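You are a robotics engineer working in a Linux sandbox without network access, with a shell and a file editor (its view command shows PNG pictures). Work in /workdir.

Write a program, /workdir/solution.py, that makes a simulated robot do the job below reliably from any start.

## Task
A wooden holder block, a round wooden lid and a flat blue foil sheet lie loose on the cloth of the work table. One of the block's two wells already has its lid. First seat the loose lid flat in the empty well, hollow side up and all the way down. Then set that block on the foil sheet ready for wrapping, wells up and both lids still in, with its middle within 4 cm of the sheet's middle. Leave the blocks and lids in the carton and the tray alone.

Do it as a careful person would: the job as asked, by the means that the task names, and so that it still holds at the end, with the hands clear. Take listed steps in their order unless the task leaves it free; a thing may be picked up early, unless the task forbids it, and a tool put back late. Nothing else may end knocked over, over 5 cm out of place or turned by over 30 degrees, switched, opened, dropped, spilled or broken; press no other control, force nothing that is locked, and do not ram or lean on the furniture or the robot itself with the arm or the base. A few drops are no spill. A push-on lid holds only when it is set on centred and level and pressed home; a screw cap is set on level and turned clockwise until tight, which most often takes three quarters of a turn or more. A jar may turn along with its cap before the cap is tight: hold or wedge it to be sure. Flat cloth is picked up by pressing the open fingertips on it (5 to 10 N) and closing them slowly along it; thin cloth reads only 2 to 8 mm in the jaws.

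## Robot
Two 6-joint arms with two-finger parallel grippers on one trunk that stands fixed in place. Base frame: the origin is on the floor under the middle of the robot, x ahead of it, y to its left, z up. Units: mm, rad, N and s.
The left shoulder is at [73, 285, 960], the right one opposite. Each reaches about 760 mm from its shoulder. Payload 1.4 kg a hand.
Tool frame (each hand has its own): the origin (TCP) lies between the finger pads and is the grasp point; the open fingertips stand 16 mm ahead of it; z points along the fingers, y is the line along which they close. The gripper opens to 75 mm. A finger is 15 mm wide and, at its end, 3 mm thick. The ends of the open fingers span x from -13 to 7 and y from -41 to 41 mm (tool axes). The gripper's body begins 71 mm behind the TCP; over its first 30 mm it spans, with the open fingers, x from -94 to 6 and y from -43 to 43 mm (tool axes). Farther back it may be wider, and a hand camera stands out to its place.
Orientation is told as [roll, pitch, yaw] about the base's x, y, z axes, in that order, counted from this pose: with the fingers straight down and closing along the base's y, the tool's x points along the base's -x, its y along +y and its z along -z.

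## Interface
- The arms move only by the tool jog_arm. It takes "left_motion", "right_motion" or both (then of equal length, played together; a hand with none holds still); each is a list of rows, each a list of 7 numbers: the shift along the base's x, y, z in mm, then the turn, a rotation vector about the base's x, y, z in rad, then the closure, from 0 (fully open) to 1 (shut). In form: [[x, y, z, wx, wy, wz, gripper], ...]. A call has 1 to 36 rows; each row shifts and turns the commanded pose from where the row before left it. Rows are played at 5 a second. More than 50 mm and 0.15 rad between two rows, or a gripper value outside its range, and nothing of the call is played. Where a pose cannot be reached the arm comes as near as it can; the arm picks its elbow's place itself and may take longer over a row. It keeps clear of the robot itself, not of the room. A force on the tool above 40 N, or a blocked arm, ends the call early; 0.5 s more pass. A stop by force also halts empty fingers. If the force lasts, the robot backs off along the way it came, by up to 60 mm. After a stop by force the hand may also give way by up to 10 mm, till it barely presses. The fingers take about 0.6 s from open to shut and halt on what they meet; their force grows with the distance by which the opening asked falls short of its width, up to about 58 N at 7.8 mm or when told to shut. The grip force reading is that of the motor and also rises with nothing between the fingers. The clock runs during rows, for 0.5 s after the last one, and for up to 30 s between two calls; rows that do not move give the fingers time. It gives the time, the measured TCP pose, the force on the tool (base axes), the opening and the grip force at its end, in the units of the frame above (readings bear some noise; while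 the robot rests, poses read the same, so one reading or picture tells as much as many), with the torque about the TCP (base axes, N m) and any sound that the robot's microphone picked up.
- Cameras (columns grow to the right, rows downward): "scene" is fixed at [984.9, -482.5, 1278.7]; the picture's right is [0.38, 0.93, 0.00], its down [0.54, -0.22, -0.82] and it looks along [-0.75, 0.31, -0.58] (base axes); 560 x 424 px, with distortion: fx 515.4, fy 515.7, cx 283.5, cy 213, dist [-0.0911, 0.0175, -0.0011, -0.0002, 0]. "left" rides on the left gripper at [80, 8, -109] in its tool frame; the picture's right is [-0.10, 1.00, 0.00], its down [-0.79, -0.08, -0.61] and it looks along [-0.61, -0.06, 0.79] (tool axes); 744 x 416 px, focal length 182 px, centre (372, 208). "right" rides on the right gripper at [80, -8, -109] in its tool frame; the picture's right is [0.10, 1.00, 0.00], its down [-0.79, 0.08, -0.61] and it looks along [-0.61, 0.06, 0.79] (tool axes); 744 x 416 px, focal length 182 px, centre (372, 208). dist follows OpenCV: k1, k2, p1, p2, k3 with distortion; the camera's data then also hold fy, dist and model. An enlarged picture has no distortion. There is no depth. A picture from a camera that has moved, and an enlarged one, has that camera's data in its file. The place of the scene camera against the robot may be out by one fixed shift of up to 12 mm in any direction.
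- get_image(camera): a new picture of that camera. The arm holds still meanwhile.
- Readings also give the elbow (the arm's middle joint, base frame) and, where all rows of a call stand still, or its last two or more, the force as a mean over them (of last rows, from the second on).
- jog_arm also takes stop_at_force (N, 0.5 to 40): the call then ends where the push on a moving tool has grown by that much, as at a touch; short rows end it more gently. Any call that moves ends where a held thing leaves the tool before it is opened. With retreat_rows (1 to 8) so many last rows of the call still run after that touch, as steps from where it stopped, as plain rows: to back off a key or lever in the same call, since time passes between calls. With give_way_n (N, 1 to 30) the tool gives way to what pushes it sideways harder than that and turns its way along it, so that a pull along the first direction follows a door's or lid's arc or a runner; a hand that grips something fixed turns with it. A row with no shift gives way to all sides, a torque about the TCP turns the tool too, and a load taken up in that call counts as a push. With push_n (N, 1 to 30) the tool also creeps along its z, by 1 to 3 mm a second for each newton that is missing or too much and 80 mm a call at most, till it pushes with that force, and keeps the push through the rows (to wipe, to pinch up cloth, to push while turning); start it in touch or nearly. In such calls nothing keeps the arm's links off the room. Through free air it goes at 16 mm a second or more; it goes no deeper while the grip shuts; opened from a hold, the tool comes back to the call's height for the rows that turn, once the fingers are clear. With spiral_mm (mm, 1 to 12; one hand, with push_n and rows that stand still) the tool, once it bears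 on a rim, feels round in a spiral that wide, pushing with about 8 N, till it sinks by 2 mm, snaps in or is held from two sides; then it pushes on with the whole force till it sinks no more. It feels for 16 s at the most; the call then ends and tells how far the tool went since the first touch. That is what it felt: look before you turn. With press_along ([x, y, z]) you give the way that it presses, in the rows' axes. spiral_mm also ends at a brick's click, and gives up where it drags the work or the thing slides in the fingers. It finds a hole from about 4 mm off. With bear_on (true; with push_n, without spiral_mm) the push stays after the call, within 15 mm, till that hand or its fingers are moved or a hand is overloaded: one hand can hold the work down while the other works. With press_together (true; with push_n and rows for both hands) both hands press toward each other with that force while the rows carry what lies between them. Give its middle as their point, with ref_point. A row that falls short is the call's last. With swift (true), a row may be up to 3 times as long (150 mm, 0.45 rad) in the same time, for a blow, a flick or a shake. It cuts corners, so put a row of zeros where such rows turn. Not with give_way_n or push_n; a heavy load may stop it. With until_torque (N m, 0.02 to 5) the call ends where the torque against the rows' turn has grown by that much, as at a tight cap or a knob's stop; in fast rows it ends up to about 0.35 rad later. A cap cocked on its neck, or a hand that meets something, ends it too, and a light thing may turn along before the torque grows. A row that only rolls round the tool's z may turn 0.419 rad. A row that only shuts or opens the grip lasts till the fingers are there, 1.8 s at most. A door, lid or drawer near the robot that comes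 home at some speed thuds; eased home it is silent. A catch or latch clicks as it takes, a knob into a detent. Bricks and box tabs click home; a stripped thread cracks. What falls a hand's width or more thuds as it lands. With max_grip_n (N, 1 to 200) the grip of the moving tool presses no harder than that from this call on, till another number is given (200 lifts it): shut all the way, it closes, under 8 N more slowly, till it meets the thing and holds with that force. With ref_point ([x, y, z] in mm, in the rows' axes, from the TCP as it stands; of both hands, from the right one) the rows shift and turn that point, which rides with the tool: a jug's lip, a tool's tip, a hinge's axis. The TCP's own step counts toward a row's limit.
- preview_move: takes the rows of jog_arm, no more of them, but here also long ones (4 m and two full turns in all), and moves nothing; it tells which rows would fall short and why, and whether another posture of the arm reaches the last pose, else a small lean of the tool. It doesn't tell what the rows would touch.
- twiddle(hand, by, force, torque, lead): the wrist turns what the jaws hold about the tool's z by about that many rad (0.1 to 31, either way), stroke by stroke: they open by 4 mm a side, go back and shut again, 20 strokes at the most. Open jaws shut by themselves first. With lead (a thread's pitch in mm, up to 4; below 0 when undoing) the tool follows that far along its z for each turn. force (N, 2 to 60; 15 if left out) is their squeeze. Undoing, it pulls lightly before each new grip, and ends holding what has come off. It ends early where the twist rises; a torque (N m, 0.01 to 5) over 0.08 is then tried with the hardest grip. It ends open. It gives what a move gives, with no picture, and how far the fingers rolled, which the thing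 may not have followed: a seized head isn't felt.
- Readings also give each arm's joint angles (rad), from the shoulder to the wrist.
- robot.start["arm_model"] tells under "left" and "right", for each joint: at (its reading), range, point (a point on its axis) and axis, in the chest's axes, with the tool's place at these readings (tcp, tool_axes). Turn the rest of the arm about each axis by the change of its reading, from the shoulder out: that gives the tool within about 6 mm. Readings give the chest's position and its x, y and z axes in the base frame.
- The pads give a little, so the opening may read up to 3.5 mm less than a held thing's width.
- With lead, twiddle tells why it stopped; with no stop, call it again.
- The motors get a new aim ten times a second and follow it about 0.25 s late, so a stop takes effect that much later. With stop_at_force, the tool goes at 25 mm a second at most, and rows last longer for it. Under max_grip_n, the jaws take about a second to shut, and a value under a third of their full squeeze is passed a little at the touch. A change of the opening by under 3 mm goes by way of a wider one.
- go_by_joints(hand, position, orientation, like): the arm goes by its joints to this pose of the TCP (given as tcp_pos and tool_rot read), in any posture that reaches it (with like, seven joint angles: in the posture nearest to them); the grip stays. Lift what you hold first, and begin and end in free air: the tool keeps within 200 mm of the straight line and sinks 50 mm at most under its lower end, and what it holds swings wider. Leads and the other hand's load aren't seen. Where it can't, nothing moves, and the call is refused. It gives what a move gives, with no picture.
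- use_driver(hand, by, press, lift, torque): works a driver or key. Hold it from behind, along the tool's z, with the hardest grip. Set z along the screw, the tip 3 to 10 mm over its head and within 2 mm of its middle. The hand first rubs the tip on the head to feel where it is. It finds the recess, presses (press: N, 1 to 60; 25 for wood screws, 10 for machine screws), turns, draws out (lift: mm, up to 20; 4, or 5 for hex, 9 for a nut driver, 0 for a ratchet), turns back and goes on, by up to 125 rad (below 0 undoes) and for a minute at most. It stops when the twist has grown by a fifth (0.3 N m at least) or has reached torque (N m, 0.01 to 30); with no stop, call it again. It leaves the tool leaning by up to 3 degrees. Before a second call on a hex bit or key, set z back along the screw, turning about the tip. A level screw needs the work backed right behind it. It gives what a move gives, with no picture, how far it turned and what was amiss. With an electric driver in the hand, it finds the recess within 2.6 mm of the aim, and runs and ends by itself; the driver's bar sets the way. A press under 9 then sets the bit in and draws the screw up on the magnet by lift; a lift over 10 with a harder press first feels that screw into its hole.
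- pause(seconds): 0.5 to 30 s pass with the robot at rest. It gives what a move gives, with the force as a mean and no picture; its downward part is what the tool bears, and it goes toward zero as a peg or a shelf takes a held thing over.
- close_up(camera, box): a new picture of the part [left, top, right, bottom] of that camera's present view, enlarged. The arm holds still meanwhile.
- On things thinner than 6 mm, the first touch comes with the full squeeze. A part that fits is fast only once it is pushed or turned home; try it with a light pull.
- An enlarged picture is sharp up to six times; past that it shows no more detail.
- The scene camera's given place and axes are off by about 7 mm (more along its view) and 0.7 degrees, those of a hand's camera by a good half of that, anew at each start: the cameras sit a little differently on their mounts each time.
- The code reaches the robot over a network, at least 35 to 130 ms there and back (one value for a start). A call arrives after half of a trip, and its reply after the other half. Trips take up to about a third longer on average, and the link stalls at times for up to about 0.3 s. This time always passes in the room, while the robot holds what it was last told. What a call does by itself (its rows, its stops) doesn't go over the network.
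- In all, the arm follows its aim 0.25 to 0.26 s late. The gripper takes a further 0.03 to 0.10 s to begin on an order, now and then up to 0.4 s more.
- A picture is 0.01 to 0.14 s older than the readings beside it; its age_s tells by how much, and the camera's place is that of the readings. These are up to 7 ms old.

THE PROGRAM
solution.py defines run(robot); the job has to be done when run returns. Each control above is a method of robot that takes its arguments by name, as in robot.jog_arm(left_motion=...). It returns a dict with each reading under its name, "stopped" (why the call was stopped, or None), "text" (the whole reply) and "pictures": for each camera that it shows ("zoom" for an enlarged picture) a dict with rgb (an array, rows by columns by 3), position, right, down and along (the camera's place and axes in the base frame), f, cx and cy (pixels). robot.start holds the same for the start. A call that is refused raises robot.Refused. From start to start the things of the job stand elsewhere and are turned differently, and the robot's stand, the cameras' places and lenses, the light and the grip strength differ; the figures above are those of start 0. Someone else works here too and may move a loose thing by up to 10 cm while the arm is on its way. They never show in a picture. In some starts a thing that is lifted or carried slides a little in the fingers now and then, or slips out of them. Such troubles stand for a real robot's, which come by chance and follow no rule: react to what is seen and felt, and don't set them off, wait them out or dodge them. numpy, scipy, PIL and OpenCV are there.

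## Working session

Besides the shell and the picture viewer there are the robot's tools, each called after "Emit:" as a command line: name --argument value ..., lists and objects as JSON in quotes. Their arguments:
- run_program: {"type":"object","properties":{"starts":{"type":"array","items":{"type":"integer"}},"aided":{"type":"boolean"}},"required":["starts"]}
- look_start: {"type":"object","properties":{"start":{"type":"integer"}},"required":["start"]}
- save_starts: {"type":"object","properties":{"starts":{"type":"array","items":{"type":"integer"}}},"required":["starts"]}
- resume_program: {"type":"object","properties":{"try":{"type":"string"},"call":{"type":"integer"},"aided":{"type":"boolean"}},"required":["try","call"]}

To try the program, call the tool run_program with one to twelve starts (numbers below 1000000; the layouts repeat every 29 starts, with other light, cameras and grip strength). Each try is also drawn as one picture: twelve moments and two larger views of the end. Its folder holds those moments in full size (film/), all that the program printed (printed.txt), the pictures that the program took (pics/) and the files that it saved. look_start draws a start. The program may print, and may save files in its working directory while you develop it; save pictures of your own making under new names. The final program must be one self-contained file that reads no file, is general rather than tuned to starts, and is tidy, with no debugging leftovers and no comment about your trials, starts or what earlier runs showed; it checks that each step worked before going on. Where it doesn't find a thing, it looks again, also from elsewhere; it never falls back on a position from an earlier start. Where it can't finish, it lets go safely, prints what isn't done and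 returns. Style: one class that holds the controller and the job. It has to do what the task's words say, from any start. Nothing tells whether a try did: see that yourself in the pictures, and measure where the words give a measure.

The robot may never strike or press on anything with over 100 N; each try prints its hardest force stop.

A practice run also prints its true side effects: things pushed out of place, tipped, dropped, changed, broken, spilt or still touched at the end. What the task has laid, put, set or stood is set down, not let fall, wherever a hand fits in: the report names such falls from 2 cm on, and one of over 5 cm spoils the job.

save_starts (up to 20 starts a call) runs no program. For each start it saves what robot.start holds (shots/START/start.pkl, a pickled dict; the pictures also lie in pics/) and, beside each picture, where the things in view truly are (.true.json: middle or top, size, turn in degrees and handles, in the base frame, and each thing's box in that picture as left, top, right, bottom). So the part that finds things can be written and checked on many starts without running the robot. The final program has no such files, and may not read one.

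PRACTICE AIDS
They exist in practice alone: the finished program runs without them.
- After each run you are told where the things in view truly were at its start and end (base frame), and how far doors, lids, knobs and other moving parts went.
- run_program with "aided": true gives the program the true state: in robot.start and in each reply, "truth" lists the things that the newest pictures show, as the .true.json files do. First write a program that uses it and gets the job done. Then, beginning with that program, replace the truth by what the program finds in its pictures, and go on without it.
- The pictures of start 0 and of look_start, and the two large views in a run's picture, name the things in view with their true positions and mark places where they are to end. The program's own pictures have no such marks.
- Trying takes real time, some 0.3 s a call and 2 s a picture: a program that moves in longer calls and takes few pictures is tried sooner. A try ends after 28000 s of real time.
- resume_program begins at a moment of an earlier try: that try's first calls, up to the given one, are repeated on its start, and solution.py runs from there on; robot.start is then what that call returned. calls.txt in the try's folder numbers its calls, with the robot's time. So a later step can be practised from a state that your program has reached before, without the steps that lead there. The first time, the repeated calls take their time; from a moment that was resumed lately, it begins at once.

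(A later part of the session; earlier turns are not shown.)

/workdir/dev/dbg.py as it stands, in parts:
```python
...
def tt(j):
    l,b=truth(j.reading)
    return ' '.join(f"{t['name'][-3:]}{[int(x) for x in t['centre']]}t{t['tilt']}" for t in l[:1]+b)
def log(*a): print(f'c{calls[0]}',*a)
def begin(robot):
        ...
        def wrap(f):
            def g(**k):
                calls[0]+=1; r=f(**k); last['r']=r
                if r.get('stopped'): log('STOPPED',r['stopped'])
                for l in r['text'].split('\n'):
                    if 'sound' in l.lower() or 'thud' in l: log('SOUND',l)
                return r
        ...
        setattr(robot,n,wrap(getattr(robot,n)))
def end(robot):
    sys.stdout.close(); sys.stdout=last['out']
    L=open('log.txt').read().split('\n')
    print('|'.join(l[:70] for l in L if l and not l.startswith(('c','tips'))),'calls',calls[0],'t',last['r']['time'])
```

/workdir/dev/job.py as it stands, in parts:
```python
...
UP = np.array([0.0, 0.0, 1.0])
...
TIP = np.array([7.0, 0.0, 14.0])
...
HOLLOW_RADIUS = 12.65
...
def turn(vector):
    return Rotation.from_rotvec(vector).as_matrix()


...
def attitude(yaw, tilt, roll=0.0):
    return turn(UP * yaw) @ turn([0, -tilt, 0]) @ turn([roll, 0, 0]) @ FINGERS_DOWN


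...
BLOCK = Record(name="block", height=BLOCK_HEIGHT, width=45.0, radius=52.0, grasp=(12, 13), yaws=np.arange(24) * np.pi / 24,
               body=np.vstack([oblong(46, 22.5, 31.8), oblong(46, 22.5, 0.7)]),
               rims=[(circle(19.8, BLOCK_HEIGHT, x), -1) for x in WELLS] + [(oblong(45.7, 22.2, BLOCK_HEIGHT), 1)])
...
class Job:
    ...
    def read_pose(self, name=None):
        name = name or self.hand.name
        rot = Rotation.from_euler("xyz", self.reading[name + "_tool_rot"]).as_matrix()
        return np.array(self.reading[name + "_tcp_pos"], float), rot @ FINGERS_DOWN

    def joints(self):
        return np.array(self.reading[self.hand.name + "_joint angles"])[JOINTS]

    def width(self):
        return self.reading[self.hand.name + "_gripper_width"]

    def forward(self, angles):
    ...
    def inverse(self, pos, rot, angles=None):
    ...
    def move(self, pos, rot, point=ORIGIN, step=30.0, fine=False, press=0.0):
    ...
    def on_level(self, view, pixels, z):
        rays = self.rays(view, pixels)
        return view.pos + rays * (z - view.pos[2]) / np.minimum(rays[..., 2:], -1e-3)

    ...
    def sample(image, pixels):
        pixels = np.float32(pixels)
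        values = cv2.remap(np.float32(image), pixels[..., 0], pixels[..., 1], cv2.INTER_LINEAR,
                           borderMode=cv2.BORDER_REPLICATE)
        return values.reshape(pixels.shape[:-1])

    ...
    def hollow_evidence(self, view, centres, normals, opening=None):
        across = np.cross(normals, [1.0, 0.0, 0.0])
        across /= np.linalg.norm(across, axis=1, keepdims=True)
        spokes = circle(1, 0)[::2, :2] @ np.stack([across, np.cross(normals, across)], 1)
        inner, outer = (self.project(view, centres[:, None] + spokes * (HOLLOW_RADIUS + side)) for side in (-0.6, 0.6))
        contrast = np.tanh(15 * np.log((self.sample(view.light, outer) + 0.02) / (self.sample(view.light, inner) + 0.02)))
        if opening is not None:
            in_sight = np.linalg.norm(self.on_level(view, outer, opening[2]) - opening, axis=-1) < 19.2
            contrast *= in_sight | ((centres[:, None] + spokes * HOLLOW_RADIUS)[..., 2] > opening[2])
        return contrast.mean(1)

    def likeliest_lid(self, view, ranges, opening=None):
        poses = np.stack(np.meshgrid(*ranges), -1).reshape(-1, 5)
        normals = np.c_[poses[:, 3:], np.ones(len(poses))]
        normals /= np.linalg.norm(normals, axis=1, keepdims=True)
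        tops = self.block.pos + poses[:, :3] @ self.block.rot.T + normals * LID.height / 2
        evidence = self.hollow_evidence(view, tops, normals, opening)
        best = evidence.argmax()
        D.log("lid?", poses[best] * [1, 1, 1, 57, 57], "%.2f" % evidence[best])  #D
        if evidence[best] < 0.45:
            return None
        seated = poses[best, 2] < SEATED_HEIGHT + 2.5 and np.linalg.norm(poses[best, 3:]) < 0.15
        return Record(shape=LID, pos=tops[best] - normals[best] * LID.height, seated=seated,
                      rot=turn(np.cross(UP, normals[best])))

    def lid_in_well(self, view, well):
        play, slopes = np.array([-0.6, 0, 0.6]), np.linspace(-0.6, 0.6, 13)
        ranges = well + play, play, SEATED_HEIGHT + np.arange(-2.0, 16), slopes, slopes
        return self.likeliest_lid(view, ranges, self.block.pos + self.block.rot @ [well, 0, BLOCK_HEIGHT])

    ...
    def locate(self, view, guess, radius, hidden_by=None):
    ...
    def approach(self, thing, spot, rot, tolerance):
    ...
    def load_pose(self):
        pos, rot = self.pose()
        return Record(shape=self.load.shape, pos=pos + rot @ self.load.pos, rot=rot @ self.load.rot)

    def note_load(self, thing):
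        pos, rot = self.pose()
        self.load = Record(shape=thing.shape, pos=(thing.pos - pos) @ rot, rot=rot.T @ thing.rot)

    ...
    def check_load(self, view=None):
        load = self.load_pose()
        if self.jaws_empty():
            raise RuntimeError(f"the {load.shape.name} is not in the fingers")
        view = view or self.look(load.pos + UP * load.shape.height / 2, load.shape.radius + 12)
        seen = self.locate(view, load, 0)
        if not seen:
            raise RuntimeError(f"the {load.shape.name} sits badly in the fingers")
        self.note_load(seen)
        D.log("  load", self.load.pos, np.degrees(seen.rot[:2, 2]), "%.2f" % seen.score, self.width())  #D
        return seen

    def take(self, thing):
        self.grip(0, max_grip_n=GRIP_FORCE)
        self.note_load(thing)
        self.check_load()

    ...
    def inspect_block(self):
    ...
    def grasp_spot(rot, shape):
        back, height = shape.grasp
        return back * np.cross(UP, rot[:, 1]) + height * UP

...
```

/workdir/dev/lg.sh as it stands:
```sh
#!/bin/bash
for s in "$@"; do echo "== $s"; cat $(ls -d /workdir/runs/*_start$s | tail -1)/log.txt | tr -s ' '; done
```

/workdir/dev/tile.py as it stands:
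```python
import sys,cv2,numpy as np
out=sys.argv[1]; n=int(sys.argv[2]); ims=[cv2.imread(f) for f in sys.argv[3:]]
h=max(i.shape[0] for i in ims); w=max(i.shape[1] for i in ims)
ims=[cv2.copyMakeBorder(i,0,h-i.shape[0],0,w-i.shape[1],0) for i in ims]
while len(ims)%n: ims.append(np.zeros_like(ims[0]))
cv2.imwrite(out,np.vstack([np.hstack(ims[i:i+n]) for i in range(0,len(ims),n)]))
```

```bash
cd /workdir && dev/lg.sh 1 | head -90; dev/lg.sh 25 | head -9; dev/lg.sh 0 | head -9
```

```text
== 1
c3 search block scene [ 546. -256. 720.] 0.89
c4 found [ 529.6 -264. 706.4] 0.99
tips [6.1 1.6 8.5] [3.4 3.8] 0.31
c9 block [ 514.8 -250.2 720.9] [ 0.1 -0. ] 0.94 seen [ 529.6 -264. 706.4] lid[444, -108, 725]t0 ock[515, -250, 736]t0
c9 lid? [ 20.9 -0.6 35.5 0. -22.8] 0.43
c9 lid? [-21.5 -0.6 18.5 0. 0. ] 0.93
c10 search lid scene [ 440. -112. 721.] 0.85
c11 found [ 437.3 -110.6 719.3] 0.98
c11 plan tilt 0.25 swing 0.00
c13 plan tilt 0.25 swing 0.00
c15 miss [ 5.5 3. -69.7] 1.00
c17 miss [ 2.8 -2.6 -15.9] 1.00
c19 miss [ 0.6 -2.6 -4.1] 0.99
c21 miss [ 2.3 -0.8 0.5] 0.98
c23 load [ 2.8 0.1 21.5] [ 0.6 -0.2] 0.88 36.8
c25 load [ 2.7 0.2 21.7] [ 0.4 -0.5] 0.88 36.8
c27 load [ 2.8 0.1 21.6] [8.4 1.4] 0.81 36.8
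c27 miss [-1.3 -3.6 -7.2] 0.89
c29 load [ 2.6 0.1 21.9] [7.8 1.2] 0.79 36.8
c29 miss [-0.5 0.1 0. ] 0.87
c30 hook [-3. 0.3 -0.5] lid[512, -229, 758]t8 ock[515, -250, 736]t0
c31 hook [ 0.6 -0.1 -0.9] lid[516, -229, 757]t7 ock[515, -250, 736]t0
c32 hook [ 1.5 0.4 -5.3] lid[517, -228, 753]t7 ock[517, -250, 736]t0
Setback: the lid sits badly in the fingers
c33 lid[517, -228, 753]t7 ock[517, -250, 736]t0
c34 down [ 516.9 -228.7 747.3] [2.2, -0.2, 3.0] lid[517, -229, 753]t7 ock[517, -250, 736]t0
c35 down [ 516.9 -230.2 746.8] [1.2, 1.1, 4.6] lid[517, -229, 753]t7 ock[517, -249, 736]t0
c41 block [ 515.7 -246.9 722.1] [0.1 0. ] 0.90 seen [ 515.6 -251.7 720.6] lid[517, -224, 740]t0 ock[515, -245, 736]t0
c41 lid? [20.9 -0.6 19.5 0. 0. ] 0.90
c41 lid? [-21.5 -0.6 19.5 0. 0. ] 0.96
c42 foil scene [ 476.1 -437. ] [162.1 179.9]
c44 miss [ -1. 1.6 -51.1] 0.98
c46 miss [ 0.4 0.1 -16.5] 0.98
c48 miss [ 2.4 0.3 -2.2] 0.97
c50 load [-5.4 0.1 27.6] [ 0.6 -0.1] 0.91 44.5
c52 load [-5.4 0.1 27.6] [ 1.1 -0.1] 0.93 44.5
c54 foil scene [ 476.8 -436.7] [159.5 178.7]
c55 load [-5.1 -0. 27.2] [-0.2 0.1] 0.90 44.5
c56 down [ 473.1 -434.1 738.1] [1.4, -0.4, 0.8] lid[474, -410, 758]t1 ock[473, -431, 754]t1
c57 down [ 471.2 -434.6 729.5] [-4.9, 1.9, 0.7] lid[472, -409, 749]t0 ock[471, -430, 745]t0
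c58 down [ 475.4 -435.3 724.8] [-0.9, 0.3, 0.1] lid[476, -410, 744]t1 ock[475, -431, 740]t1
c59 down [ 475.3 -435.3 721.2] [-0.1, 1.1, 2.6] lid[476, -410, 741]t1 ock[475, -431, 737]t1
c60 down [ 475.3 -434.6 721. ] [-2.8, 1.5, 4.1] lid[476, -410, 741]t1 ock[475, -432, 737]t1
c61 down [ 475. -436. 720.5] [-1.6, 1.5, 5.4] lid[476, -410, 741]t1 ock[475, -432, 737]t1
c62 load [-5.3 0.1 27.3] [ 0.2 -0.1] 0.90 44.5
c63 set lid[492, -400, 739]t90 ock[465, -429, 743]t90
Setback: the block is no longer where it was seen
c67 lid[492, -400, 739]t90 ock[465, -429, 743]t90
c69 search block scene [ 468. -434. 722.2] 0.74
c70 search block scene [448. 206. 722.2] 0.29
c71 search block right [ 470. -434. 722.2] 0.78
c72 search block right [752. 52. 722.2] 0.39
c74 search block right [644. 94. 722.2] 0.37
c75 search block scene [ 468. -434. 722.2] 0.73
c76 search block scene [448. 208. 722.2] 0.29
c78 search block right [ 468. -434. 722.2] 0.76
c79 search block right [652. 66. 722.2] 0.34
c80 search block scene [ 468. -434. 722.2] 0.74
c81 search block scene [448. 206. 722.2] 0.30
c83 search block right [ 472. -428. 722.2] 0.80
c84 search block right [660. 70. 722.2] 0.49
c85 search block scene [ 468. -434. 722.2] 0.74
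c86 search block scene [448. 206. 722.2] 0.30
Setback: the block is not to be seen
c86 lid[492, -400, 739]t90 ock[465, -429, 743]t90
c88 search block scene [ 468. -434. 722.2] 0.74
c89 search block scene [448. 208. 722.2] 0.29
c90 search block right [ 472. -428. 722.2] 0.80
c91 search block right [660. 70. 722.2] 0.49
c93 search block right [642. 86. 722.2] 0.42
c94 search block scene [ 468. -434. 722.2] 0.74
c95 search block scene [448. 206. 722.2] 0.30
c97 search block right [ 468. -434. 722.2] 0.76
c98 search block right [654. 68. 722.2] 0.34
c99 search block scene [ 468. -434. 722.2] 0.74
c100 search block scene [448. 206. 722.2] 0.30
c102 search block right [ 472. -428. 722.2] 0.79
c103 search block right [660. 70. 722.2] 0.50
c104 search block right [726. 150. 722.2] 0.45
c105 search block scene [ 468. -434. 722.2] 0.74
c106 search block scene [448. 206. 722.2] 0.29
Setback: the block is not to be seen
c106 lid[492, -400, 739]t90 ock[465, -429, 743]t90
c108 search block scene [ 468. -434. 722.2] 0.73
c109 search block scene [448. 208. 722.2] 0.29
c110 search block right [ 472. -428. 722.2] 0.79
c111 search block right [660. 70. 722.2] 0.50
c113 search block right [642. 88. 722.2] 0.42
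c114 search block scene [ 468. -432. 722.2] 0.74
== 25
c3 search block scene [ 568. -252. 720.] 0.93
c4 found [ 566.4 -255.7 723.2] 1.00
tips [7.4 1.6 9.1] [3.4 3.8] 0.72
c9 block [ 565.6 -246.5 724.3] [ 0.1 -0.1] 0.92 seen [ 566.4 -255.7 723.2] lid[609, -82, 725]t0 ock[565, -250, 736]t0
c9 lid? [22.1 -0.6 35.5 17.1 0. ] 0.67
c9 lid? [-21.5 -0.6 18.5 0. 0. ] 0.85
Setback: stuck lid
c9 lid[609, -82, 725]t0 ock[565, -250, 736]t0
== 0
c3 search block scene [ 572. -250. 720.] 0.96
c4 found [ 569.4 -248.8 717.3] 0.91
tips [ 9.1 -1.2 15.2] [3.4 3.6] 0.12
c9 block [ 566.6 -244.5 725.6] [-0. -0.2] 0.98 seen [ 569.4 -248.8 717.3] lid[518, -120, 725]t0 ock[565, -250, 736]t0
c9 lid? [22.1 -0.6 35.5 0. -5.7] 0.60
c9 lid? [-21.5 -0.6 19.5 0. 0. ] 0.93
Setback: stuck lid
c9 lid[518, -120, 725]t0 ock[565, -250, 736]t0
```

```bash
cd /workdir && python3 dev/tile.py dev/m.png 2 runs/010_start1/o033*.jpg runs/010_start1/o050*.jpg runs/010_start1/o062*.jpg runs/010_start1/o067*.jpg runs/010_start25/o009*.jpg runs/010_start0/o009*.jpg; cat > solution.py <<'E'
import sys; sys.path.insert(0,'/workdir/dev')
from job import *
def run(robot):
    def pr(r): print(r['time'],r['right_tcp_pos'],r['right_tool_rot'],r['right_force'],r['right_gripper_width'],r['right_finger_force'],D.tt(Record(reading=r)))
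    pr(robot.start); pr(robot.get_image(camera='right'))
    r=robot.jog_arm(right_motion=[[0,0,0,0,0,0,1-56.5/75]]); pr(r); print(r['text'][-200:])
E
```

```text
(no output)
```

View /workdir/dev/m.png

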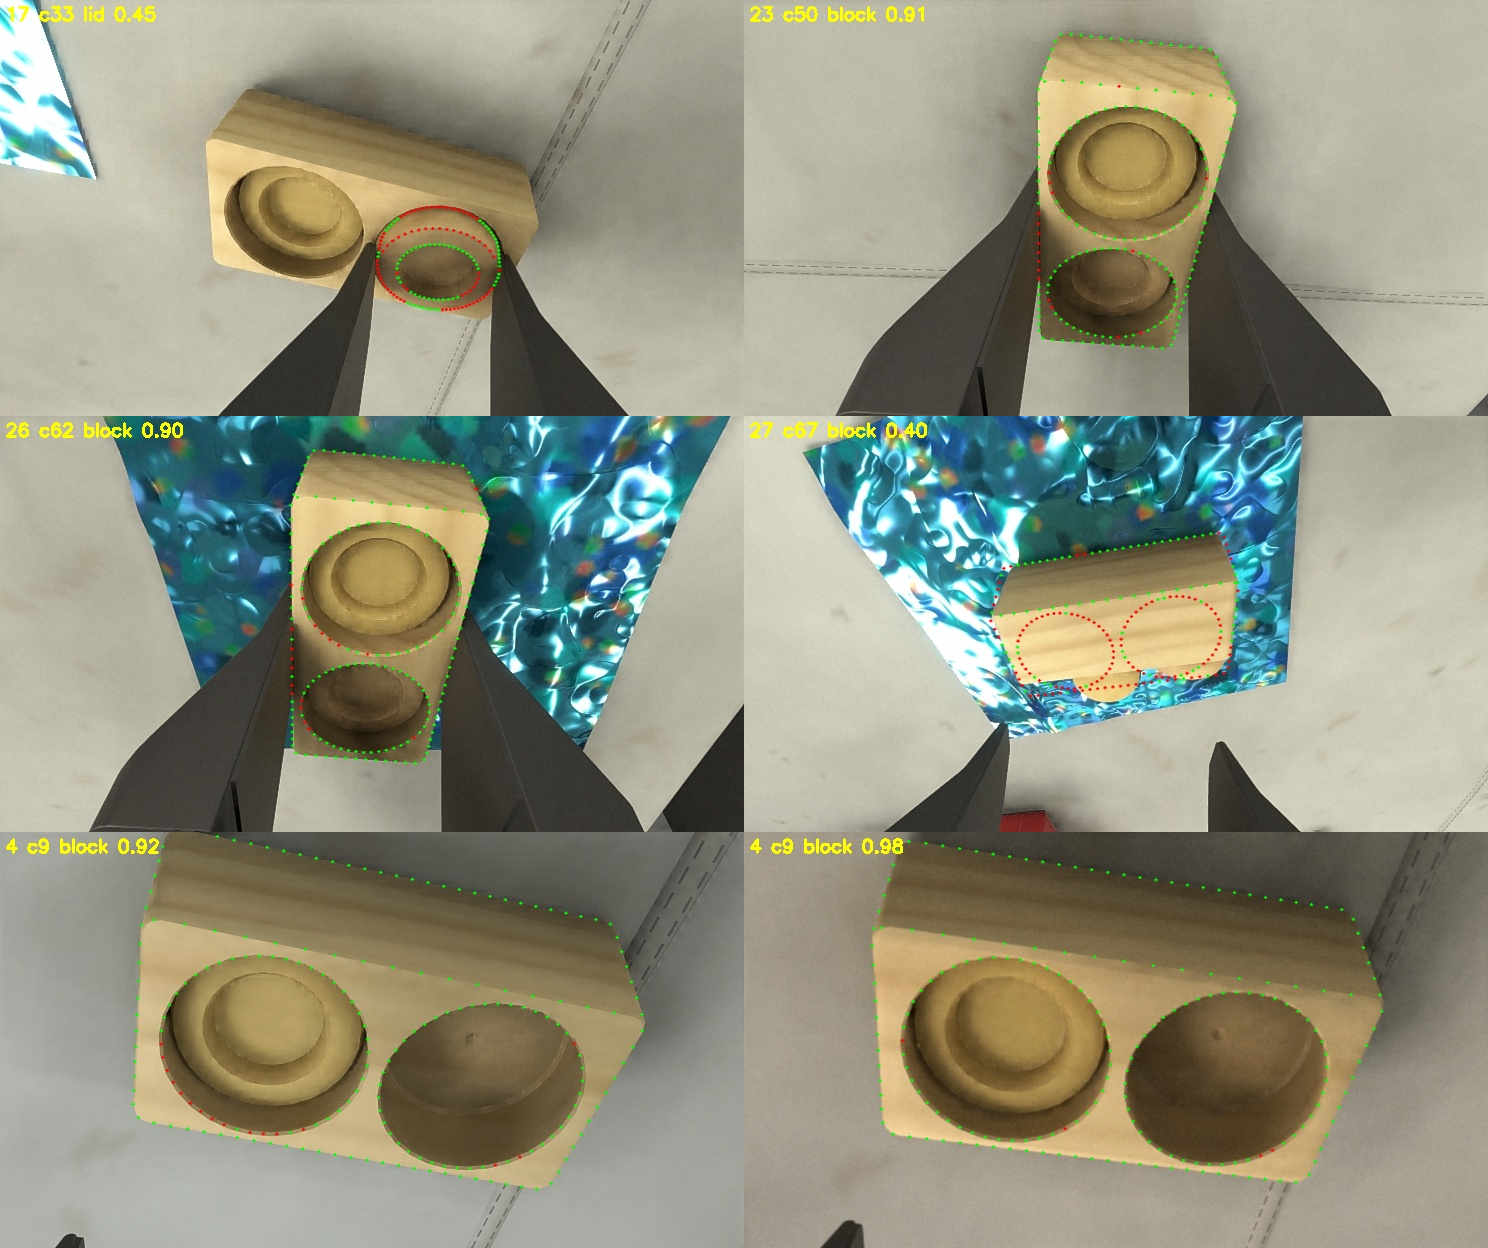

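Emit:
resume_program --try "010_start1" --call 62 --aided true

```text
start 1: the program crashed; ended at 57 s after 1 calls; force stops 0; side effects: block is still touched; picture: runs/011_start1/film.png
truly, at the start (base frame, mm): round wooden lid middle [444.0, -108.0, 725.0], turned 3.0 degrees; block top [515.0, -229.0, 735.0], turned -90.0 degrees; wooden holder block middle [515.0, -250.0, 736.0], turned -90.0 degrees; foil wrapping sheet middle [465.0, -440.0, 721.0], its own corners [[380.0, -355.0, 720.0], [391.0, -531.0, 722.0], [549.0, -525.0, 720.0], [540.0, -346.0, 720.0]], 100% lying open; long unfinished wooden box middle [695.0, 450.0, 749.0], turned -90.0 degrees; round wooden lid middle [515.0, -272.0, 740.0], turned -90.0 degrees; wooden holder block middle [685.0, 225.0, 741.0], turned -82.0 degrees; foil wrapping sheet middle [460.0, 700.0, 721.0], its own corners [[388.0, 795.0, 721.0], [374.0, 616.0, 720.0], [534.0, 605.0, 720.0], [545.0, 783.0, 721.0]], 100% lying open; square unfinished wooden box middle [778.0, 408.0, 806.0], turned -90.0 degrees; low unfinished wooden box middle [774.0, 508.0, 806.0], turned -90.0 degrees; wooden holder block middle [783.0, 311.0, 741.0], turned -178.0 degrees; wooden holder block middle [774.0, 265.0, 741.0], turned -179.0 degrees
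truly, at the end (base frame, mm): round wooden lid middle [476.0, -410.0, 741.0], turned -15.0 degrees; block top [476.0, -410.0, 735.0], turned -93.0 degrees; wooden holder block middle [475.0, -432.0, 737.0], turned -93.0 degrees; foil wrapping sheet middle [465.0, -440.0, 721.0], its own corners [[380.0, -355.0, 720.0], [391.0, -532.0, 722.0], [550.0, -525.0, 720.0], [540.0, -346.0, 720.0]], 100% lying open; round wooden lid middle [474.0, -453.0, 741.0], turned -93.0 degrees; tape strip middle [636.0, -535.0, 786.0], turned -91.0 degrees; tape strip middle [636.0, -586.0, 786.0], turned -91.0 degrees; tape roll middle [710.0, -561.0, 782.0], turned to 0.0 degrees (shut 0.0, open 360.0); tape dispenser middle [716.0, -562.0, 756.0], turned -91.0 degrees; dusting rag middle [774.0, -294.0, 727.0], its own corners [[744.0, -341.0, 730.0], [721.0, -330.0, 722.0], [764.0, -273.0, 731.0], [751.0, -249.0, 721.0]], 32% lying open; velvet gift box middle [726.0, -693.0, 750.0], turned -84.0 degrees; gift box lid middle [726.0, -693.0, 792.0], turned to -0.0 degrees (shut 0.0, open 100.0); round wooden lid middle [894.0, -471.0, 740.0], turned -7.0 degrees; round wooden lid middle [898.0, -436.0, 746.0], turned -88.0 degrees; near storage box clip middle [884.0, -603.0, 809.0], turned to 0.0 degrees (shut 0.0, open 70.0); ribbon reel middle [862.0, -664.0, 749.0], turned -50.0 degrees
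truly, parts that move: tape roll turns from 0 (shut) to 360 (open) degrees: 0 at the start, 0 to 0 on the way, 0 at the end; gift box lid turns from 0 (shut) to 100 (open) degrees: -0 at the start, -0 to -0 on the way, -0 at the end; near storage box clip turns from 0 (shut) to 70 (open) degrees: 0 at the start, 0 to 0 on the way, 0 at the end
57.2 [474.4, -441.2, 747.7] [-0.051, -0.024, 1.515] [-3.0, 0.5, 6.0] 44.5 25.4 lid[476, -410, 741]t1 ock[475, -432, 737]t1
Traceback (most recent call last):
  File "solution.py", line 5, in run
    pr(robot.start); pr(robot.get_image(camera='right'))
                     ~~^^^^^^^^^^^^^^^^^^^^^^^^^^^^^^^^^
  File "solution.py", line 4, in pr
    def pr(r): print(r['time'],r['right_tcp_pos'],r['right_tool_rot'],r['right_force'],r['right_gripper_width'],r['right_finger_force'],D.tt(Record(reading=r)))
                     ~^^^^^^^^
KeyError: 'time'
```

```bash
cd /workdir && cat > solution.py <<'E'
import sys; sys.path.insert(0,'/workdir/dev')
from job import *
def run(robot):
    def pr(r): print(r['time'],r['right_tcp_pos'],r['right_tool_rot'],r['right_force'],r['right_gripper_width'],r['right_finger_force'],D.tt(Record(reading=r)))
    pr(robot.start)
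    r=robot.jog_arm(right_motion=[[0,0,0,0,0,0,1-56.5/75]]); pr(r); print(r['text'][-200:])
    robot.get_image(camera='right')
E
python3 dev/tile.py dev/m.png 3 $(ls runs/010_start1/film/*.png | sed -n '3,5p')
```

```text
(no output)
```

Emit:
resume_program --try "010_start1" --call 62 --aided true

```text
start 1: the program ran to its end; ended at 59 s after 2 calls; force stops 0; side effects: block tipped; disc tipped; picture: runs/012_start1/film.png
truly, at the start (base frame, mm): round wooden lid middle [444.0, -108.0, 725.0], turned 3.0 degrees; block top [515.0, -229.0, 735.0], turned -90.0 degrees; wooden holder block middle [515.0, -250.0, 736.0], turned -90.0 degrees; foil wrapping sheet middle [465.0, -440.0, 721.0], its own corners [[380.0, -355.0, 720.0], [391.0, -531.0, 722.0], [549.0, -525.0, 720.0], [540.0, -346.0, 720.0]], 100% lying open; long unfinished wooden box middle [695.0, 450.0, 749.0], turned -90.0 degrees; round wooden lid middle [515.0, -272.0, 740.0], turned -90.0 degrees; wooden holder block middle [685.0, 225.0, 741.0], turned -82.0 degrees; foil wrapping sheet middle [460.0, 700.0, 721.0], its own corners [[388.0, 795.0, 721.0], [374.0, 616.0, 720.0], [534.0, 605.0, 720.0], [545.0, 783.0, 721.0]], 100% lying open; square unfinished wooden box middle [778.0, 408.0, 806.0], turned -90.0 degrees; low unfinished wooden box middle [774.0, 508.0, 806.0], turned -90.0 degrees; wooden holder block middle [783.0, 311.0, 741.0], turned -178.0 degrees; wooden holder block middle [774.0, 265.0, 741.0], turned -179.0 degrees
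truly, at the end (base frame, mm): round wooden lid middle [492.0, -412.0, 739.0], turned -95.0 degrees; block top [467.0, -408.0, 743.0], turned -99.0 degrees; wooden holder block middle [465.0, -429.0, 743.0], turned -99.0 degrees; foil wrapping sheet middle [466.0, -440.0, 721.0], its own corners [[381.0, -354.0, 720.0], [391.0, -532.0, 721.0], [550.0, -525.0, 720.0], [541.0, -346.0, 720.0]], 100% lying open; round wooden lid middle [486.0, -452.0, 739.0], turned -93.0 degrees; tape strip middle [636.0, -535.0, 786.0], turned -91.0 degrees; tape strip middle [636.0, -586.0, 786.0], turned -91.0 degrees; tape roll middle [710.0, -561.0, 782.0], turned to 0.0 degrees (shut 0.0, open 360.0); tape dispenser middle [716.0, -562.0, 756.0], turned -91.0 degrees; dusting rag middle [774.0, -294.0, 727.0], its own corners [[744.0, -341.0, 730.0], [721.0, -330.0, 722.0], [764.0, -273.0, 731.0], [751.0, -249.0, 721.0]], 32% lying open; velvet gift box middle [726.0, -693.0, 750.0], turned -84.0 degrees; gift box lid middle [726.0, -693.0, 792.0], turned to -0.0 degrees (shut 0.0, open 100.0); round wooden lid middle [894.0, -471.0, 740.0], turned -7.0 degrees; round wooden lid middle [898.0, -436.0, 746.0], turned -88.0 degrees; near storage box clip middle [884.0, -603.0, 809.0], turned to 0.0 degrees (shut 0.0, open 70.0); ribbon reel middle [862.0, -664.0, 749.0], turned -50.0 degrees
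truly, parts that move: tape roll turns from 0 (shut) to 360 (open) degrees: 0 at the start, 0 to 0 on the way, 0 at the end; gift box lid turns from 0 (shut) to 100 (open) degrees: -0 at the start, -0 to -0 on the way, -0 at the end; near storage box clip turns from 0 (shut) to 70 (open) degrees: 0 at the start, 0 to 0 on the way, 0 at the end
57.2 [474.5, -441.0, 747.7] [-0.051, -0.025, 1.515] [-3.1, 0.4, 5.5] 44.5 26.0 lid[476, -410, 741]t1 ock[475, -432, 737]t1
58.6 [474.4, -440.5, 749.0] [-0.049, -0.024, 1.516] [0.1, -0.8, 0.3] 56.5 0.1 lid[492, -412, 739]t90 ock[465, -429, 743]t90

right_elbow: [267.9, -350.9, 1139.2]
right joints allow a turn about the tool's z of: [3.84, -0.175]
chest position: [0.2, -0.0, 960.0]
chest axes: [[1.0, 0.0, 0.0], [0.0, 1.0, 0.0], [0.0, 0.0, 1.0]]
```

```bash
cd /workdir && cat > solution.py <<'E'
import sys; sys.path.insert(0,'/workdir/dev')
from job import *
def run(robot):
    def pr(r,t=''): print(t,r['time'],r['right_tcp_pos'],r['right_force'],r['right_gripper_width'],r['right_finger_force'],D.tt(Record(reading=r))[-22:])
    def g(w,dz=0,n=1): pr(robot.jog_arm(right_motion=[[0,0,dz,0,0,0,1-w/75]]*n),f'w{w} dz{dz}')
    pr(robot.start)
    g(56.5); pr(robot.pause(seconds=4)); robot.close_up(camera='scene',box=[150,200,450,424])
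    g(0); g(0,-8); g(0,-8)
    for w in (42,45.5,48.6,52,56.5): g(w)
    pr(robot.pause(seconds=4))
    robot.get_image(camera='right')
E
```

```text
(no output)
```

Emit:
resume_program --try "010_start1" --call 59 --aided true

```text
start 1: the program ran to its end; ended at 73 s after 13 calls; force stops 0; side effects: none; picture: runs/013_start1/film.png
truly, at the start (base frame, mm): round wooden lid middle [444.0, -108.0, 725.0], turned 3.0 degrees; block top [515.0, -229.0, 735.0], turned -90.0 degrees; wooden holder block middle [515.0, -250.0, 736.0], turned -90.0 degrees; foil wrapping sheet middle [465.0, -440.0, 721.0], its own corners [[380.0, -355.0, 720.0], [391.0, -531.0, 722.0], [549.0, -525.0, 720.0], [540.0, -346.0, 720.0]], 100% lying open; long unfinished wooden box middle [695.0, 450.0, 749.0], turned -90.0 degrees; round wooden lid middle [515.0, -272.0, 740.0], turned -90.0 degrees; wooden holder block middle [685.0, 225.0, 741.0], turned -82.0 degrees; foil wrapping sheet middle [460.0, 700.0, 721.0], its own corners [[388.0, 795.0, 721.0], [374.0, 616.0, 720.0], [534.0, 605.0, 720.0], [545.0, 783.0, 721.0]], 100% lying open; square unfinished wooden box middle [778.0, 408.0, 806.0], turned -90.0 degrees; low unfinished wooden box middle [774.0, 508.0, 806.0], turned -90.0 degrees; wooden holder block middle [783.0, 311.0, 741.0], turned -178.0 degrees; wooden holder block middle [774.0, 265.0, 741.0], turned -179.0 degrees
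truly, at the end (base frame, mm): round wooden lid middle [477.0, -413.0, 741.0], turned -14.0 degrees; block top [477.0, -412.0, 735.0], turned -93.0 degrees; wooden holder block middle [475.0, -434.0, 737.0], turned -93.0 degrees; foil wrapping sheet middle [465.0, -440.0, 721.0], its own corners [[380.0, -355.0, 720.0], [391.0, -533.0, 721.0], [550.0, -525.0, 720.0], [540.0, -346.0, 720.0]], 100% lying open; round wooden lid middle [474.0, -455.0, 741.0], turned -93.0 degrees; tape strip middle [636.0, -535.0, 786.0], turned -91.0 degrees; tape strip middle [636.0, -586.0, 786.0], turned -91.0 degrees; tape roll middle [710.0, -561.0, 782.0], turned to 0.0 degrees (shut 0.0, open 360.0); tape dispenser middle [716.0, -562.0, 756.0], turned -91.0 degrees; dusting rag middle [774.0, -294.0, 727.0], its own corners [[744.0, -341.0, 730.0], [721.0, -330.0, 722.0], [764.0, -273.0, 731.0], [751.0, -249.0, 721.0]], 32% lying open; velvet gift box middle [726.0, -693.0, 750.0], turned -84.0 degrees; gift box lid middle [726.0, -693.0, 792.0], turned to -0.0 degrees (shut 0.0, open 100.0); round wooden lid middle [894.0, -471.0, 740.0], turned -7.0 degrees; round wooden lid middle [898.0, -436.0, 746.0], turned -88.0 degrees; near storage box clip middle [884.0, -603.0, 809.0], turned to 0.0 degrees (shut 0.0, open 70.0); ribbon reel middle [862.0, -664.0, 749.0], turned -50.0 degrees
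truly, parts that move: tape roll turns from 0 (shut) to 360 (open) degrees: 0 at the start, 0 to 0 on the way, 0 at the end; gift box lid turns from 0 (shut) to 100 (open) degrees: -0 at the start, -0 to -0 on the way, -0 at the end; near storage box clip turns from 0 (shut) to 70 (open) degrees: 0 at the start, 0 to 0 on the way, 0 at the end
 55.2 [474.7, -440.5, 748.5] [-1.5, -0.1, 2.4] 44.5 26.0  ock[475, -431, 737]t1
w56.5 dz0 56.2 [474.4, -440.3, 747.5] [-1.4, -0.5, 1.7] 56.5 0.1  ock[475, -432, 737]t0
 60.7 [474.3, -440.3, 747.3] [-1.4, 0.2, 2.5] 56.5 0.0  ock[475, -432, 737]t0
w0 dz0 62.1 [473.5, -440.2, 745.3] [-2.5, 0.7, 1.2] 44.8 27.9  ock[473, -432, 737]t0
w0 dz-8 62.9 [474.3, -441.3, 744.9] [-3.9, 1.3, 4.3] 44.8 26.7  ock[474, -433, 737]t0
w0 dz-8 63.6 [474.8, -441.4, 743.9] [-5.3, 0.7, 8.8] 44.8 26.7  ock[475, -433, 737]t0
w42 dz0 64.8 [474.9, -441.9, 746.9] [0.4, -0.2, 1.7] 44.8 27.1  ock[475, -434, 738]t0
w45.5 dz0 66.4 [475.8, -441.3, 746.2] [4.9, -1.0, -1.1] 45.8 0.1  ock[475, -434, 737]t0
w48.6 dz0 67.1 [474.5, -441.4, 745.7] [-0.3, 0.3, 0.4] 48.8 0.1  ock[475, -434, 737]t0
w52 dz0 67.8 [474.7, -441.0, 745.7] [-0.1, 0.9, 1.2] 51.8 0.1  ock[475, -434, 737]t0
w56.5 dz0 68.6 [474.7, -441.0, 745.7] [-0.7, 0.1, 0.3] 56.8 0.1  ock[475, -434, 737]t0
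 73.1 [474.7, -441.0, 745.6] [-0.7, 0.1, 0.6] 56.8 0.1  ock[475, -434, 737]t0
```

```bash
cd /workdir && ls runs/012_start1/film runs/013_start1/film runs/013_start1/pics; cat runs/012_start1/calls.txt | tail -4
```

```text
runs/012_start1/film:
00_57s.png
01_57s.png
02_57s.png
03_57s.png
04_57s.png
05_57s.png
06_59s.png
07_59s.png
08_59s.png
09_59s.png
10_59s.png
11_59s.png

runs/013_start1/film:
00_0s.png
01_7s.png
02_12s.png
03_23s.png
04_28s.png
05_34s.png
06_40s.png
07_46s.png
08_52s.png
09_66s.png
10_73s.png
11_73s.png

runs/013_start1/pics:
073_zoom.json
073_zoom.png
085_right.json
085_right.png
61 57.1 s jog_arm
62 57.2 s close_up
63 58.6 s jog_arm
64 58.6 s get_image
```

```bash
cd /workdir && python3 - <<'E'
s=open('dev/dbg.py').read()
s=s.replace("calls[0]+=1; r=f(**k); last['r']=r","calls[0]+=1; r=f(**k)\n                if 'time' in r: last['r']=r; hist.append((calls[0],k,{a:b for a,b in r.items() if a!='pictures'}))")
s=s.replace("last={}","last={}; hist=[]").replace("def end(robot):\n","def end(robot):\n    import pickle; pickle.dump(({a:b for a,b in robot.start.items()},hist),open('hist.pkl','wb'))\n")
open('dev/dbg.py','w').write(s)
s=open('dev/job.py').read()
a=s.index('        contrast = np.tanh('); b=s.index('    def likeliest_lid')
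s=s[:a]+'''        contrast = (self.sample(view.light, outer) + 0.02) / (self.sample(view.light, inner) + 0.02)
        evidence = np.tanh(15 * np.maximum(contrast - 1.025, 0))
        if opening is not None:
            from_axis = np.linalg.norm(self.on_level(view, outer, opening[2]) - opening, axis=-1)
            proud = (centres[:, None] + spokes * HOLLOW_RADIUS)[..., 2] > opening[2]
            evidence *= (from_axis < 18.8) | (proud & (from_axis > 22))
        return evidence.mean(1)

'''+s[b:]
s=s.replace('SEATED_HEIGHT + np.arange(-2.0, 16)','SEATED_HEIGHT + np.arange(-4.0, 19)').replace('evidence[best] < 0.45','evidence[best] < 0.35')
a=s.index('        seen = self.locate(view, load, 0)'); b=s.index('    def take(')
s=s[:a]+'''        seen = self.locate(view, load, 0)
        if seen:
            self.note_load(seen)
        D.log("  load", self.load.pos, np.degrees(self.load_pose().rot[:2, 2]), seen and "%.2f" % seen.score, self.width())  #D
        return seen or load

'''+s[b:]
s=s.replace('rot=rot @ self.load.rot)','rot=rot @ self.load.rot, seen_by=None)')
open('dev/job.py','w').write(s)
E
cat > solution.py <<'E'
import sys; sys.path.insert(0,'/workdir/dev')
from job import *
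def run(robot):
    D.begin(robot); j=Job(robot)
    def pr(r,t=''): D.log(t,r['time'],r['right_tcp_pos'],r['right_force'],r['right_gripper_width'],D.tt(Record(reading=r))[-22:])
    def g(w,dz=0,n=1): j.reading=robot.jog_arm(right_motion=[[0,0,dz,0,0,0,1-w/75]]*n); pr(j.reading,f'w{w} dz{dz}')
    j.inspect_block(); rot=attitude(np.pi/2,0)
    j.move(j.block.pos+j.grasp_spot(rot,BLOCK)+UP*50,rot,TIP)
    j.take(j.approach(j.block,j.grasp_spot(rot,BLOCK)+UP*6,rot,(2.5,2)))
    pr(j.reading)
    for dz in (-3,-6,-10,-16):
        g(0,dz); g(56.5); g(56.5,8); g(56.5,-6); g(0)
    D.end(robot)
E
```

```text
(no output)
```

Emit:
run_program --starts '[25]' --aided true

```text
start 25: the program crashed; ended at 6 s after 7 calls; force stops 0; side effects: none; picture: runs/014_start25/film.png
truly, at the start (base frame, mm): round wooden lid middle [609.0, -82.0, 725.0], turned -91.0 degrees; block top [565.0, -229.0, 735.0], turned -90.0 degrees; wooden holder block middle [565.0, -250.0, 736.0], turned -90.0 degrees; foil wrapping sheet middle [515.0, -440.0, 721.0], its own corners [[430.0, -355.0, 720.0], [441.0, -531.0, 722.0], [599.0, -525.0, 720.0], [590.0, -346.0, 720.0]], 100% lying open; round wooden lid middle [565.0, -272.0, 740.0], turned -90.0 degrees; foil wrapping sheet middle [510.0, 700.0, 721.0], its own corners [[438.0, 795.0, 721.0], [424.0, 616.0, 720.0], [584.0, 605.0, 720.0], [595.0, 783.0, 721.0]], 100% lying open; long unfinished wooden box middle [745.0, 450.0, 749.0], turned -90.0 degrees; square unfinished wooden box middle [828.0, 408.0, 806.0], turned -90.0 degrees
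truly, at the end (base frame, mm): round wooden lid middle [609.0, -82.0, 725.0], turned -91.0 degrees; block top [565.0, -229.0, 735.0], turned -90.0 degrees; wooden holder block middle [565.0, -250.0, 736.0], turned -90.0 degrees; foil wrapping sheet middle [515.0, -440.0, 721.0], its own corners [[430.0, -355.0, 720.0], [441.0, -531.0, 722.0], [599.0, -525.0, 720.0], [590.0, -346.0, 720.0]], 100% lying open; round wooden lid middle [565.0, -272.0, 740.0], turned -90.0 degrees; dusting rag middle [824.0, -294.0, 727.0], its own corners [[794.0, -341.0, 730.0], [771.0, -330.0, 722.0], [814.0, -273.0, 731.0], [801.0, -249.0, 721.0]], 32% lying open; tape strip middle [686.0, -535.0, 786.0], turned -91.0 degrees; tape strip middle [686.0, -586.0, 786.0], turned -91.0 degrees; tape roll middle [760.0, -561.0, 782.0], turned to 0.0 degrees (shut 0.0, open 360.0); tape dispenser middle [766.0, -562.0, 756.0], turned -91.0 degrees; foil wrapping sheet middle [510.0, 700.0, 721.0], its own corners [[438.0, 795.0, 721.0], [424.0, 616.0, 720.0], [584.0, 605.0, 720.0], [595.0, 783.0, 721.0]], 100% lying open; long unfinished wooden box middle [745.0, 450.0, 749.0], turned -90.0 degrees; wooden holder block middle [825.0, 95.0, 770.0], turned -174.0 degrees; square unfinished wooden box middle [828.0, 408.0, 806.0], turned -90.0 degrees
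truly, parts that move: tape roll turns from 0 (shut) to 360 (open) degrees: 0 at the start, 0 to 0 on the way, 0 at the end
Traceback (most recent call last):
  File "solution.py", line 7, in run
    j.inspect_block(); rot=attitude(np.pi/2,0)
    ~~~~~~~~~~~~~~~^^
  File "/workdir/dev/job.py", line 615, in inspect_block
    return [self.lid_in_well(view, well) for well in WELLS]
            ~~~~~~~~~~~~~~~~^^^^^^^^^^^^
  File "/workdir/dev/job.py", line 437, in lid_in_well
    return self.likeliest_lid(view, ranges, self.block.pos + self.block.rot @ [well, 0, BLOCK_HEIGHT])
           ~~~~~~~~~~~~~~~~~~^^^^^^^^^^^^^^^^^^^^^^^^^^^^^^^^^^^^^^^^^^^^^^^^^^^^^^^^^^^^^^^^^^^^^^^^^
  File "/workdir/dev/job.py", line 425, in likeliest_lid
    evidence = self.hollow_evidence(view, tops, normals, opening)
  File "/workdir/dev/job.py", line 412, in hollow_evidence
    contrast = (self.sample(view.light, outer) + 0.02) / (self.sample(view.light, inner) + 0.02)
                ~~~~~~~~~~~^^^^^^^^^^^^^^^^^^^
  File "/workdir/dev/job.py", line 210, in sample
    values = cv2.remap(np.float32(image), pixels[..., 0], pixels[..., 1], cv2.INTER_LINEAR,
cv2.error: OpenCV(4.12.0) /io/opencv/modules/imgproc/src/imgwarp.cpp:1713: error: (-215:Assertion failed) dst.cols < SHRT_MAX && dst.rows < SHRT_MAX && src.cols < SHRT_MAX && src.rows < SHRT_MAX in function 'remap'
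```

```bash
cd /workdir && dev/lg.sh 25; cat > dev/b3.py <<'E'
import sys,pickle,glob; sys.path.insert(0,'dev')
from job import *
st,H=pickle.load(open(sorted(glob.glob(f'runs/*_start{sys.argv[1]}'))[-1]+'/hist.pkl','rb'))
j=Job(Record(start=st)); ap,ar=j.read_pose()
for c,k,r in H:
    if 'right_motion' not in k: continue
    for row in k['right_motion']: ap=ap+row[:3]; ar=turn(row[3:6])@ar
    j.reading=r; p,R=j.read_pose(); q=j.joints(); h=j.forward(q); a=j.inverse(h[0]+ap-p,ar@R.T@h[1])
    tau=-h[2].T@np.r_[np.array(r['right_force'])/1000,r['right_torque']]
    print(c,ap-p,None if a is None else (a-q)*1e3,tau/[80,80,80,10,10,10]*1e3)
E
python3 dev/b3.py 25 | tr -s ' '
```

```text
== 25
c1 search block scene [ 568. -252. 720.] 0.93
c2 found [ 566.4 -255.7 723.3] 1.00
tips [7.4 1.6 9.1] [3.4 3.8] 0.72
c7 block [ 565.8 -248.6 724.4] [ 0.1 -0.1] 0.92 seen [ 566.4 -255.7 723.3] lid[609, -82, 725]t0 ock[565, -250, 736]t0Traceback (most recent call last):
  File "/workdir/dev/b3.py", line 3, in <module>
    st,H=pickle.load(open(sorted(glob.glob(f'runs/*_start{sys.argv[1]}'))[-1]+'/hist.pkl','rb'))
                     ~~~~^^^^^^^^^^^^^^^^^^^^^^^^^^^^^^^^^^^^^^^^^^^^^^^^^^^^^^^^^^^^^^^^^^^^^^
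FileNotFoundError: [Errno 2] No such file or directory: 'runs/014_start25/hist.pkl'
```

```bash
cd /workdir && sed -i 's/np.array(\[-0.6, 0, 0.6\])/np.array([-0.4, 0.4])/' dev/job.py
```

```text
(no output)
```

Emit:
run_program --starts '[25]' --aided true

```text
start 25: the program ran to its end; ended at 36 s after 35 calls; force stops 0; side effects: block is still touched; picture: runs/015_start25/film.png
truly, at the start (base frame, mm): round wooden lid middle [609.0, -82.0, 725.0], turned -91.0 degrees; block top [565.0, -229.0, 735.0], turned -90.0 degrees; wooden holder block middle [565.0, -250.0, 736.0], turned -90.0 degrees; foil wrapping sheet middle [515.0, -440.0, 721.0], its own corners [[430.0, -355.0, 720.0], [441.0, -531.0, 722.0], [599.0, -525.0, 720.0], [590.0, -346.0, 720.0]], 100% lying open; round wooden lid middle [565.0, -272.0, 740.0], turned -90.0 degrees; foil wrapping sheet middle [510.0, 700.0, 721.0], its own corners [[438.0, 795.0, 721.0], [424.0, 616.0, 720.0], [584.0, 605.0, 720.0], [595.0, 783.0, 721.0]], 100% lying open; long unfinished wooden box middle [745.0, 450.0, 749.0], turned -90.0 degrees; square unfinished wooden box middle [828.0, 408.0, 806.0], turned -90.0 degrees
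truly, at the end (base frame, mm): round wooden lid middle [609.0, -82.0, 725.0], turned -91.0 degrees; block top [567.0, -229.0, 735.0], turned -89.0 degrees; wooden holder block middle [567.0, -250.0, 737.0], turned -89.0 degrees; foil wrapping sheet middle [515.0, -440.0, 721.0], its own corners [[430.0, -355.0, 720.0], [441.0, -531.0, 722.0], [599.0, -525.0, 720.0], [590.0, -346.0, 720.0]], 100% lying open; round wooden lid middle [567.0, -271.0, 741.0], turned -88.0 degrees; dusting rag middle [824.0, -294.0, 727.0], its own corners [[794.0, -341.0, 730.0], [771.0, -330.0, 722.0], [814.0, -273.0, 731.0], [801.0, -249.0, 721.0]], 32% lying open; tape strip middle [686.0, -535.0, 786.0], turned -91.0 degrees; tape roll middle [760.0, -561.0, 782.0], turned to 0.0 degrees (shut 0.0, open 360.0); tape dispenser middle [766.0, -562.0, 756.0], turned -91.0 degrees; foil wrapping sheet middle [510.0, 700.0, 721.0], its own corners [[438.0, 795.0, 721.0], [424.0, 616.0, 720.0], [584.0, 605.0, 720.0], [595.0, 783.0, 721.0]], 100% lying open; long unfinished wooden box middle [745.0, 450.0, 749.0], turned -90.0 degrees; wooden holder block middle [825.0, 95.0, 770.0], turned -174.0 degrees; square unfinished wooden box middle [828.0, 408.0, 806.0], turned -90.0 degrees
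truly, parts that move: tape roll turns from 0 (shut) to 360 (open) degrees: 0 at the start, 0 to 0 on the way, 0 at the end
 calls 35 t 35.9
```

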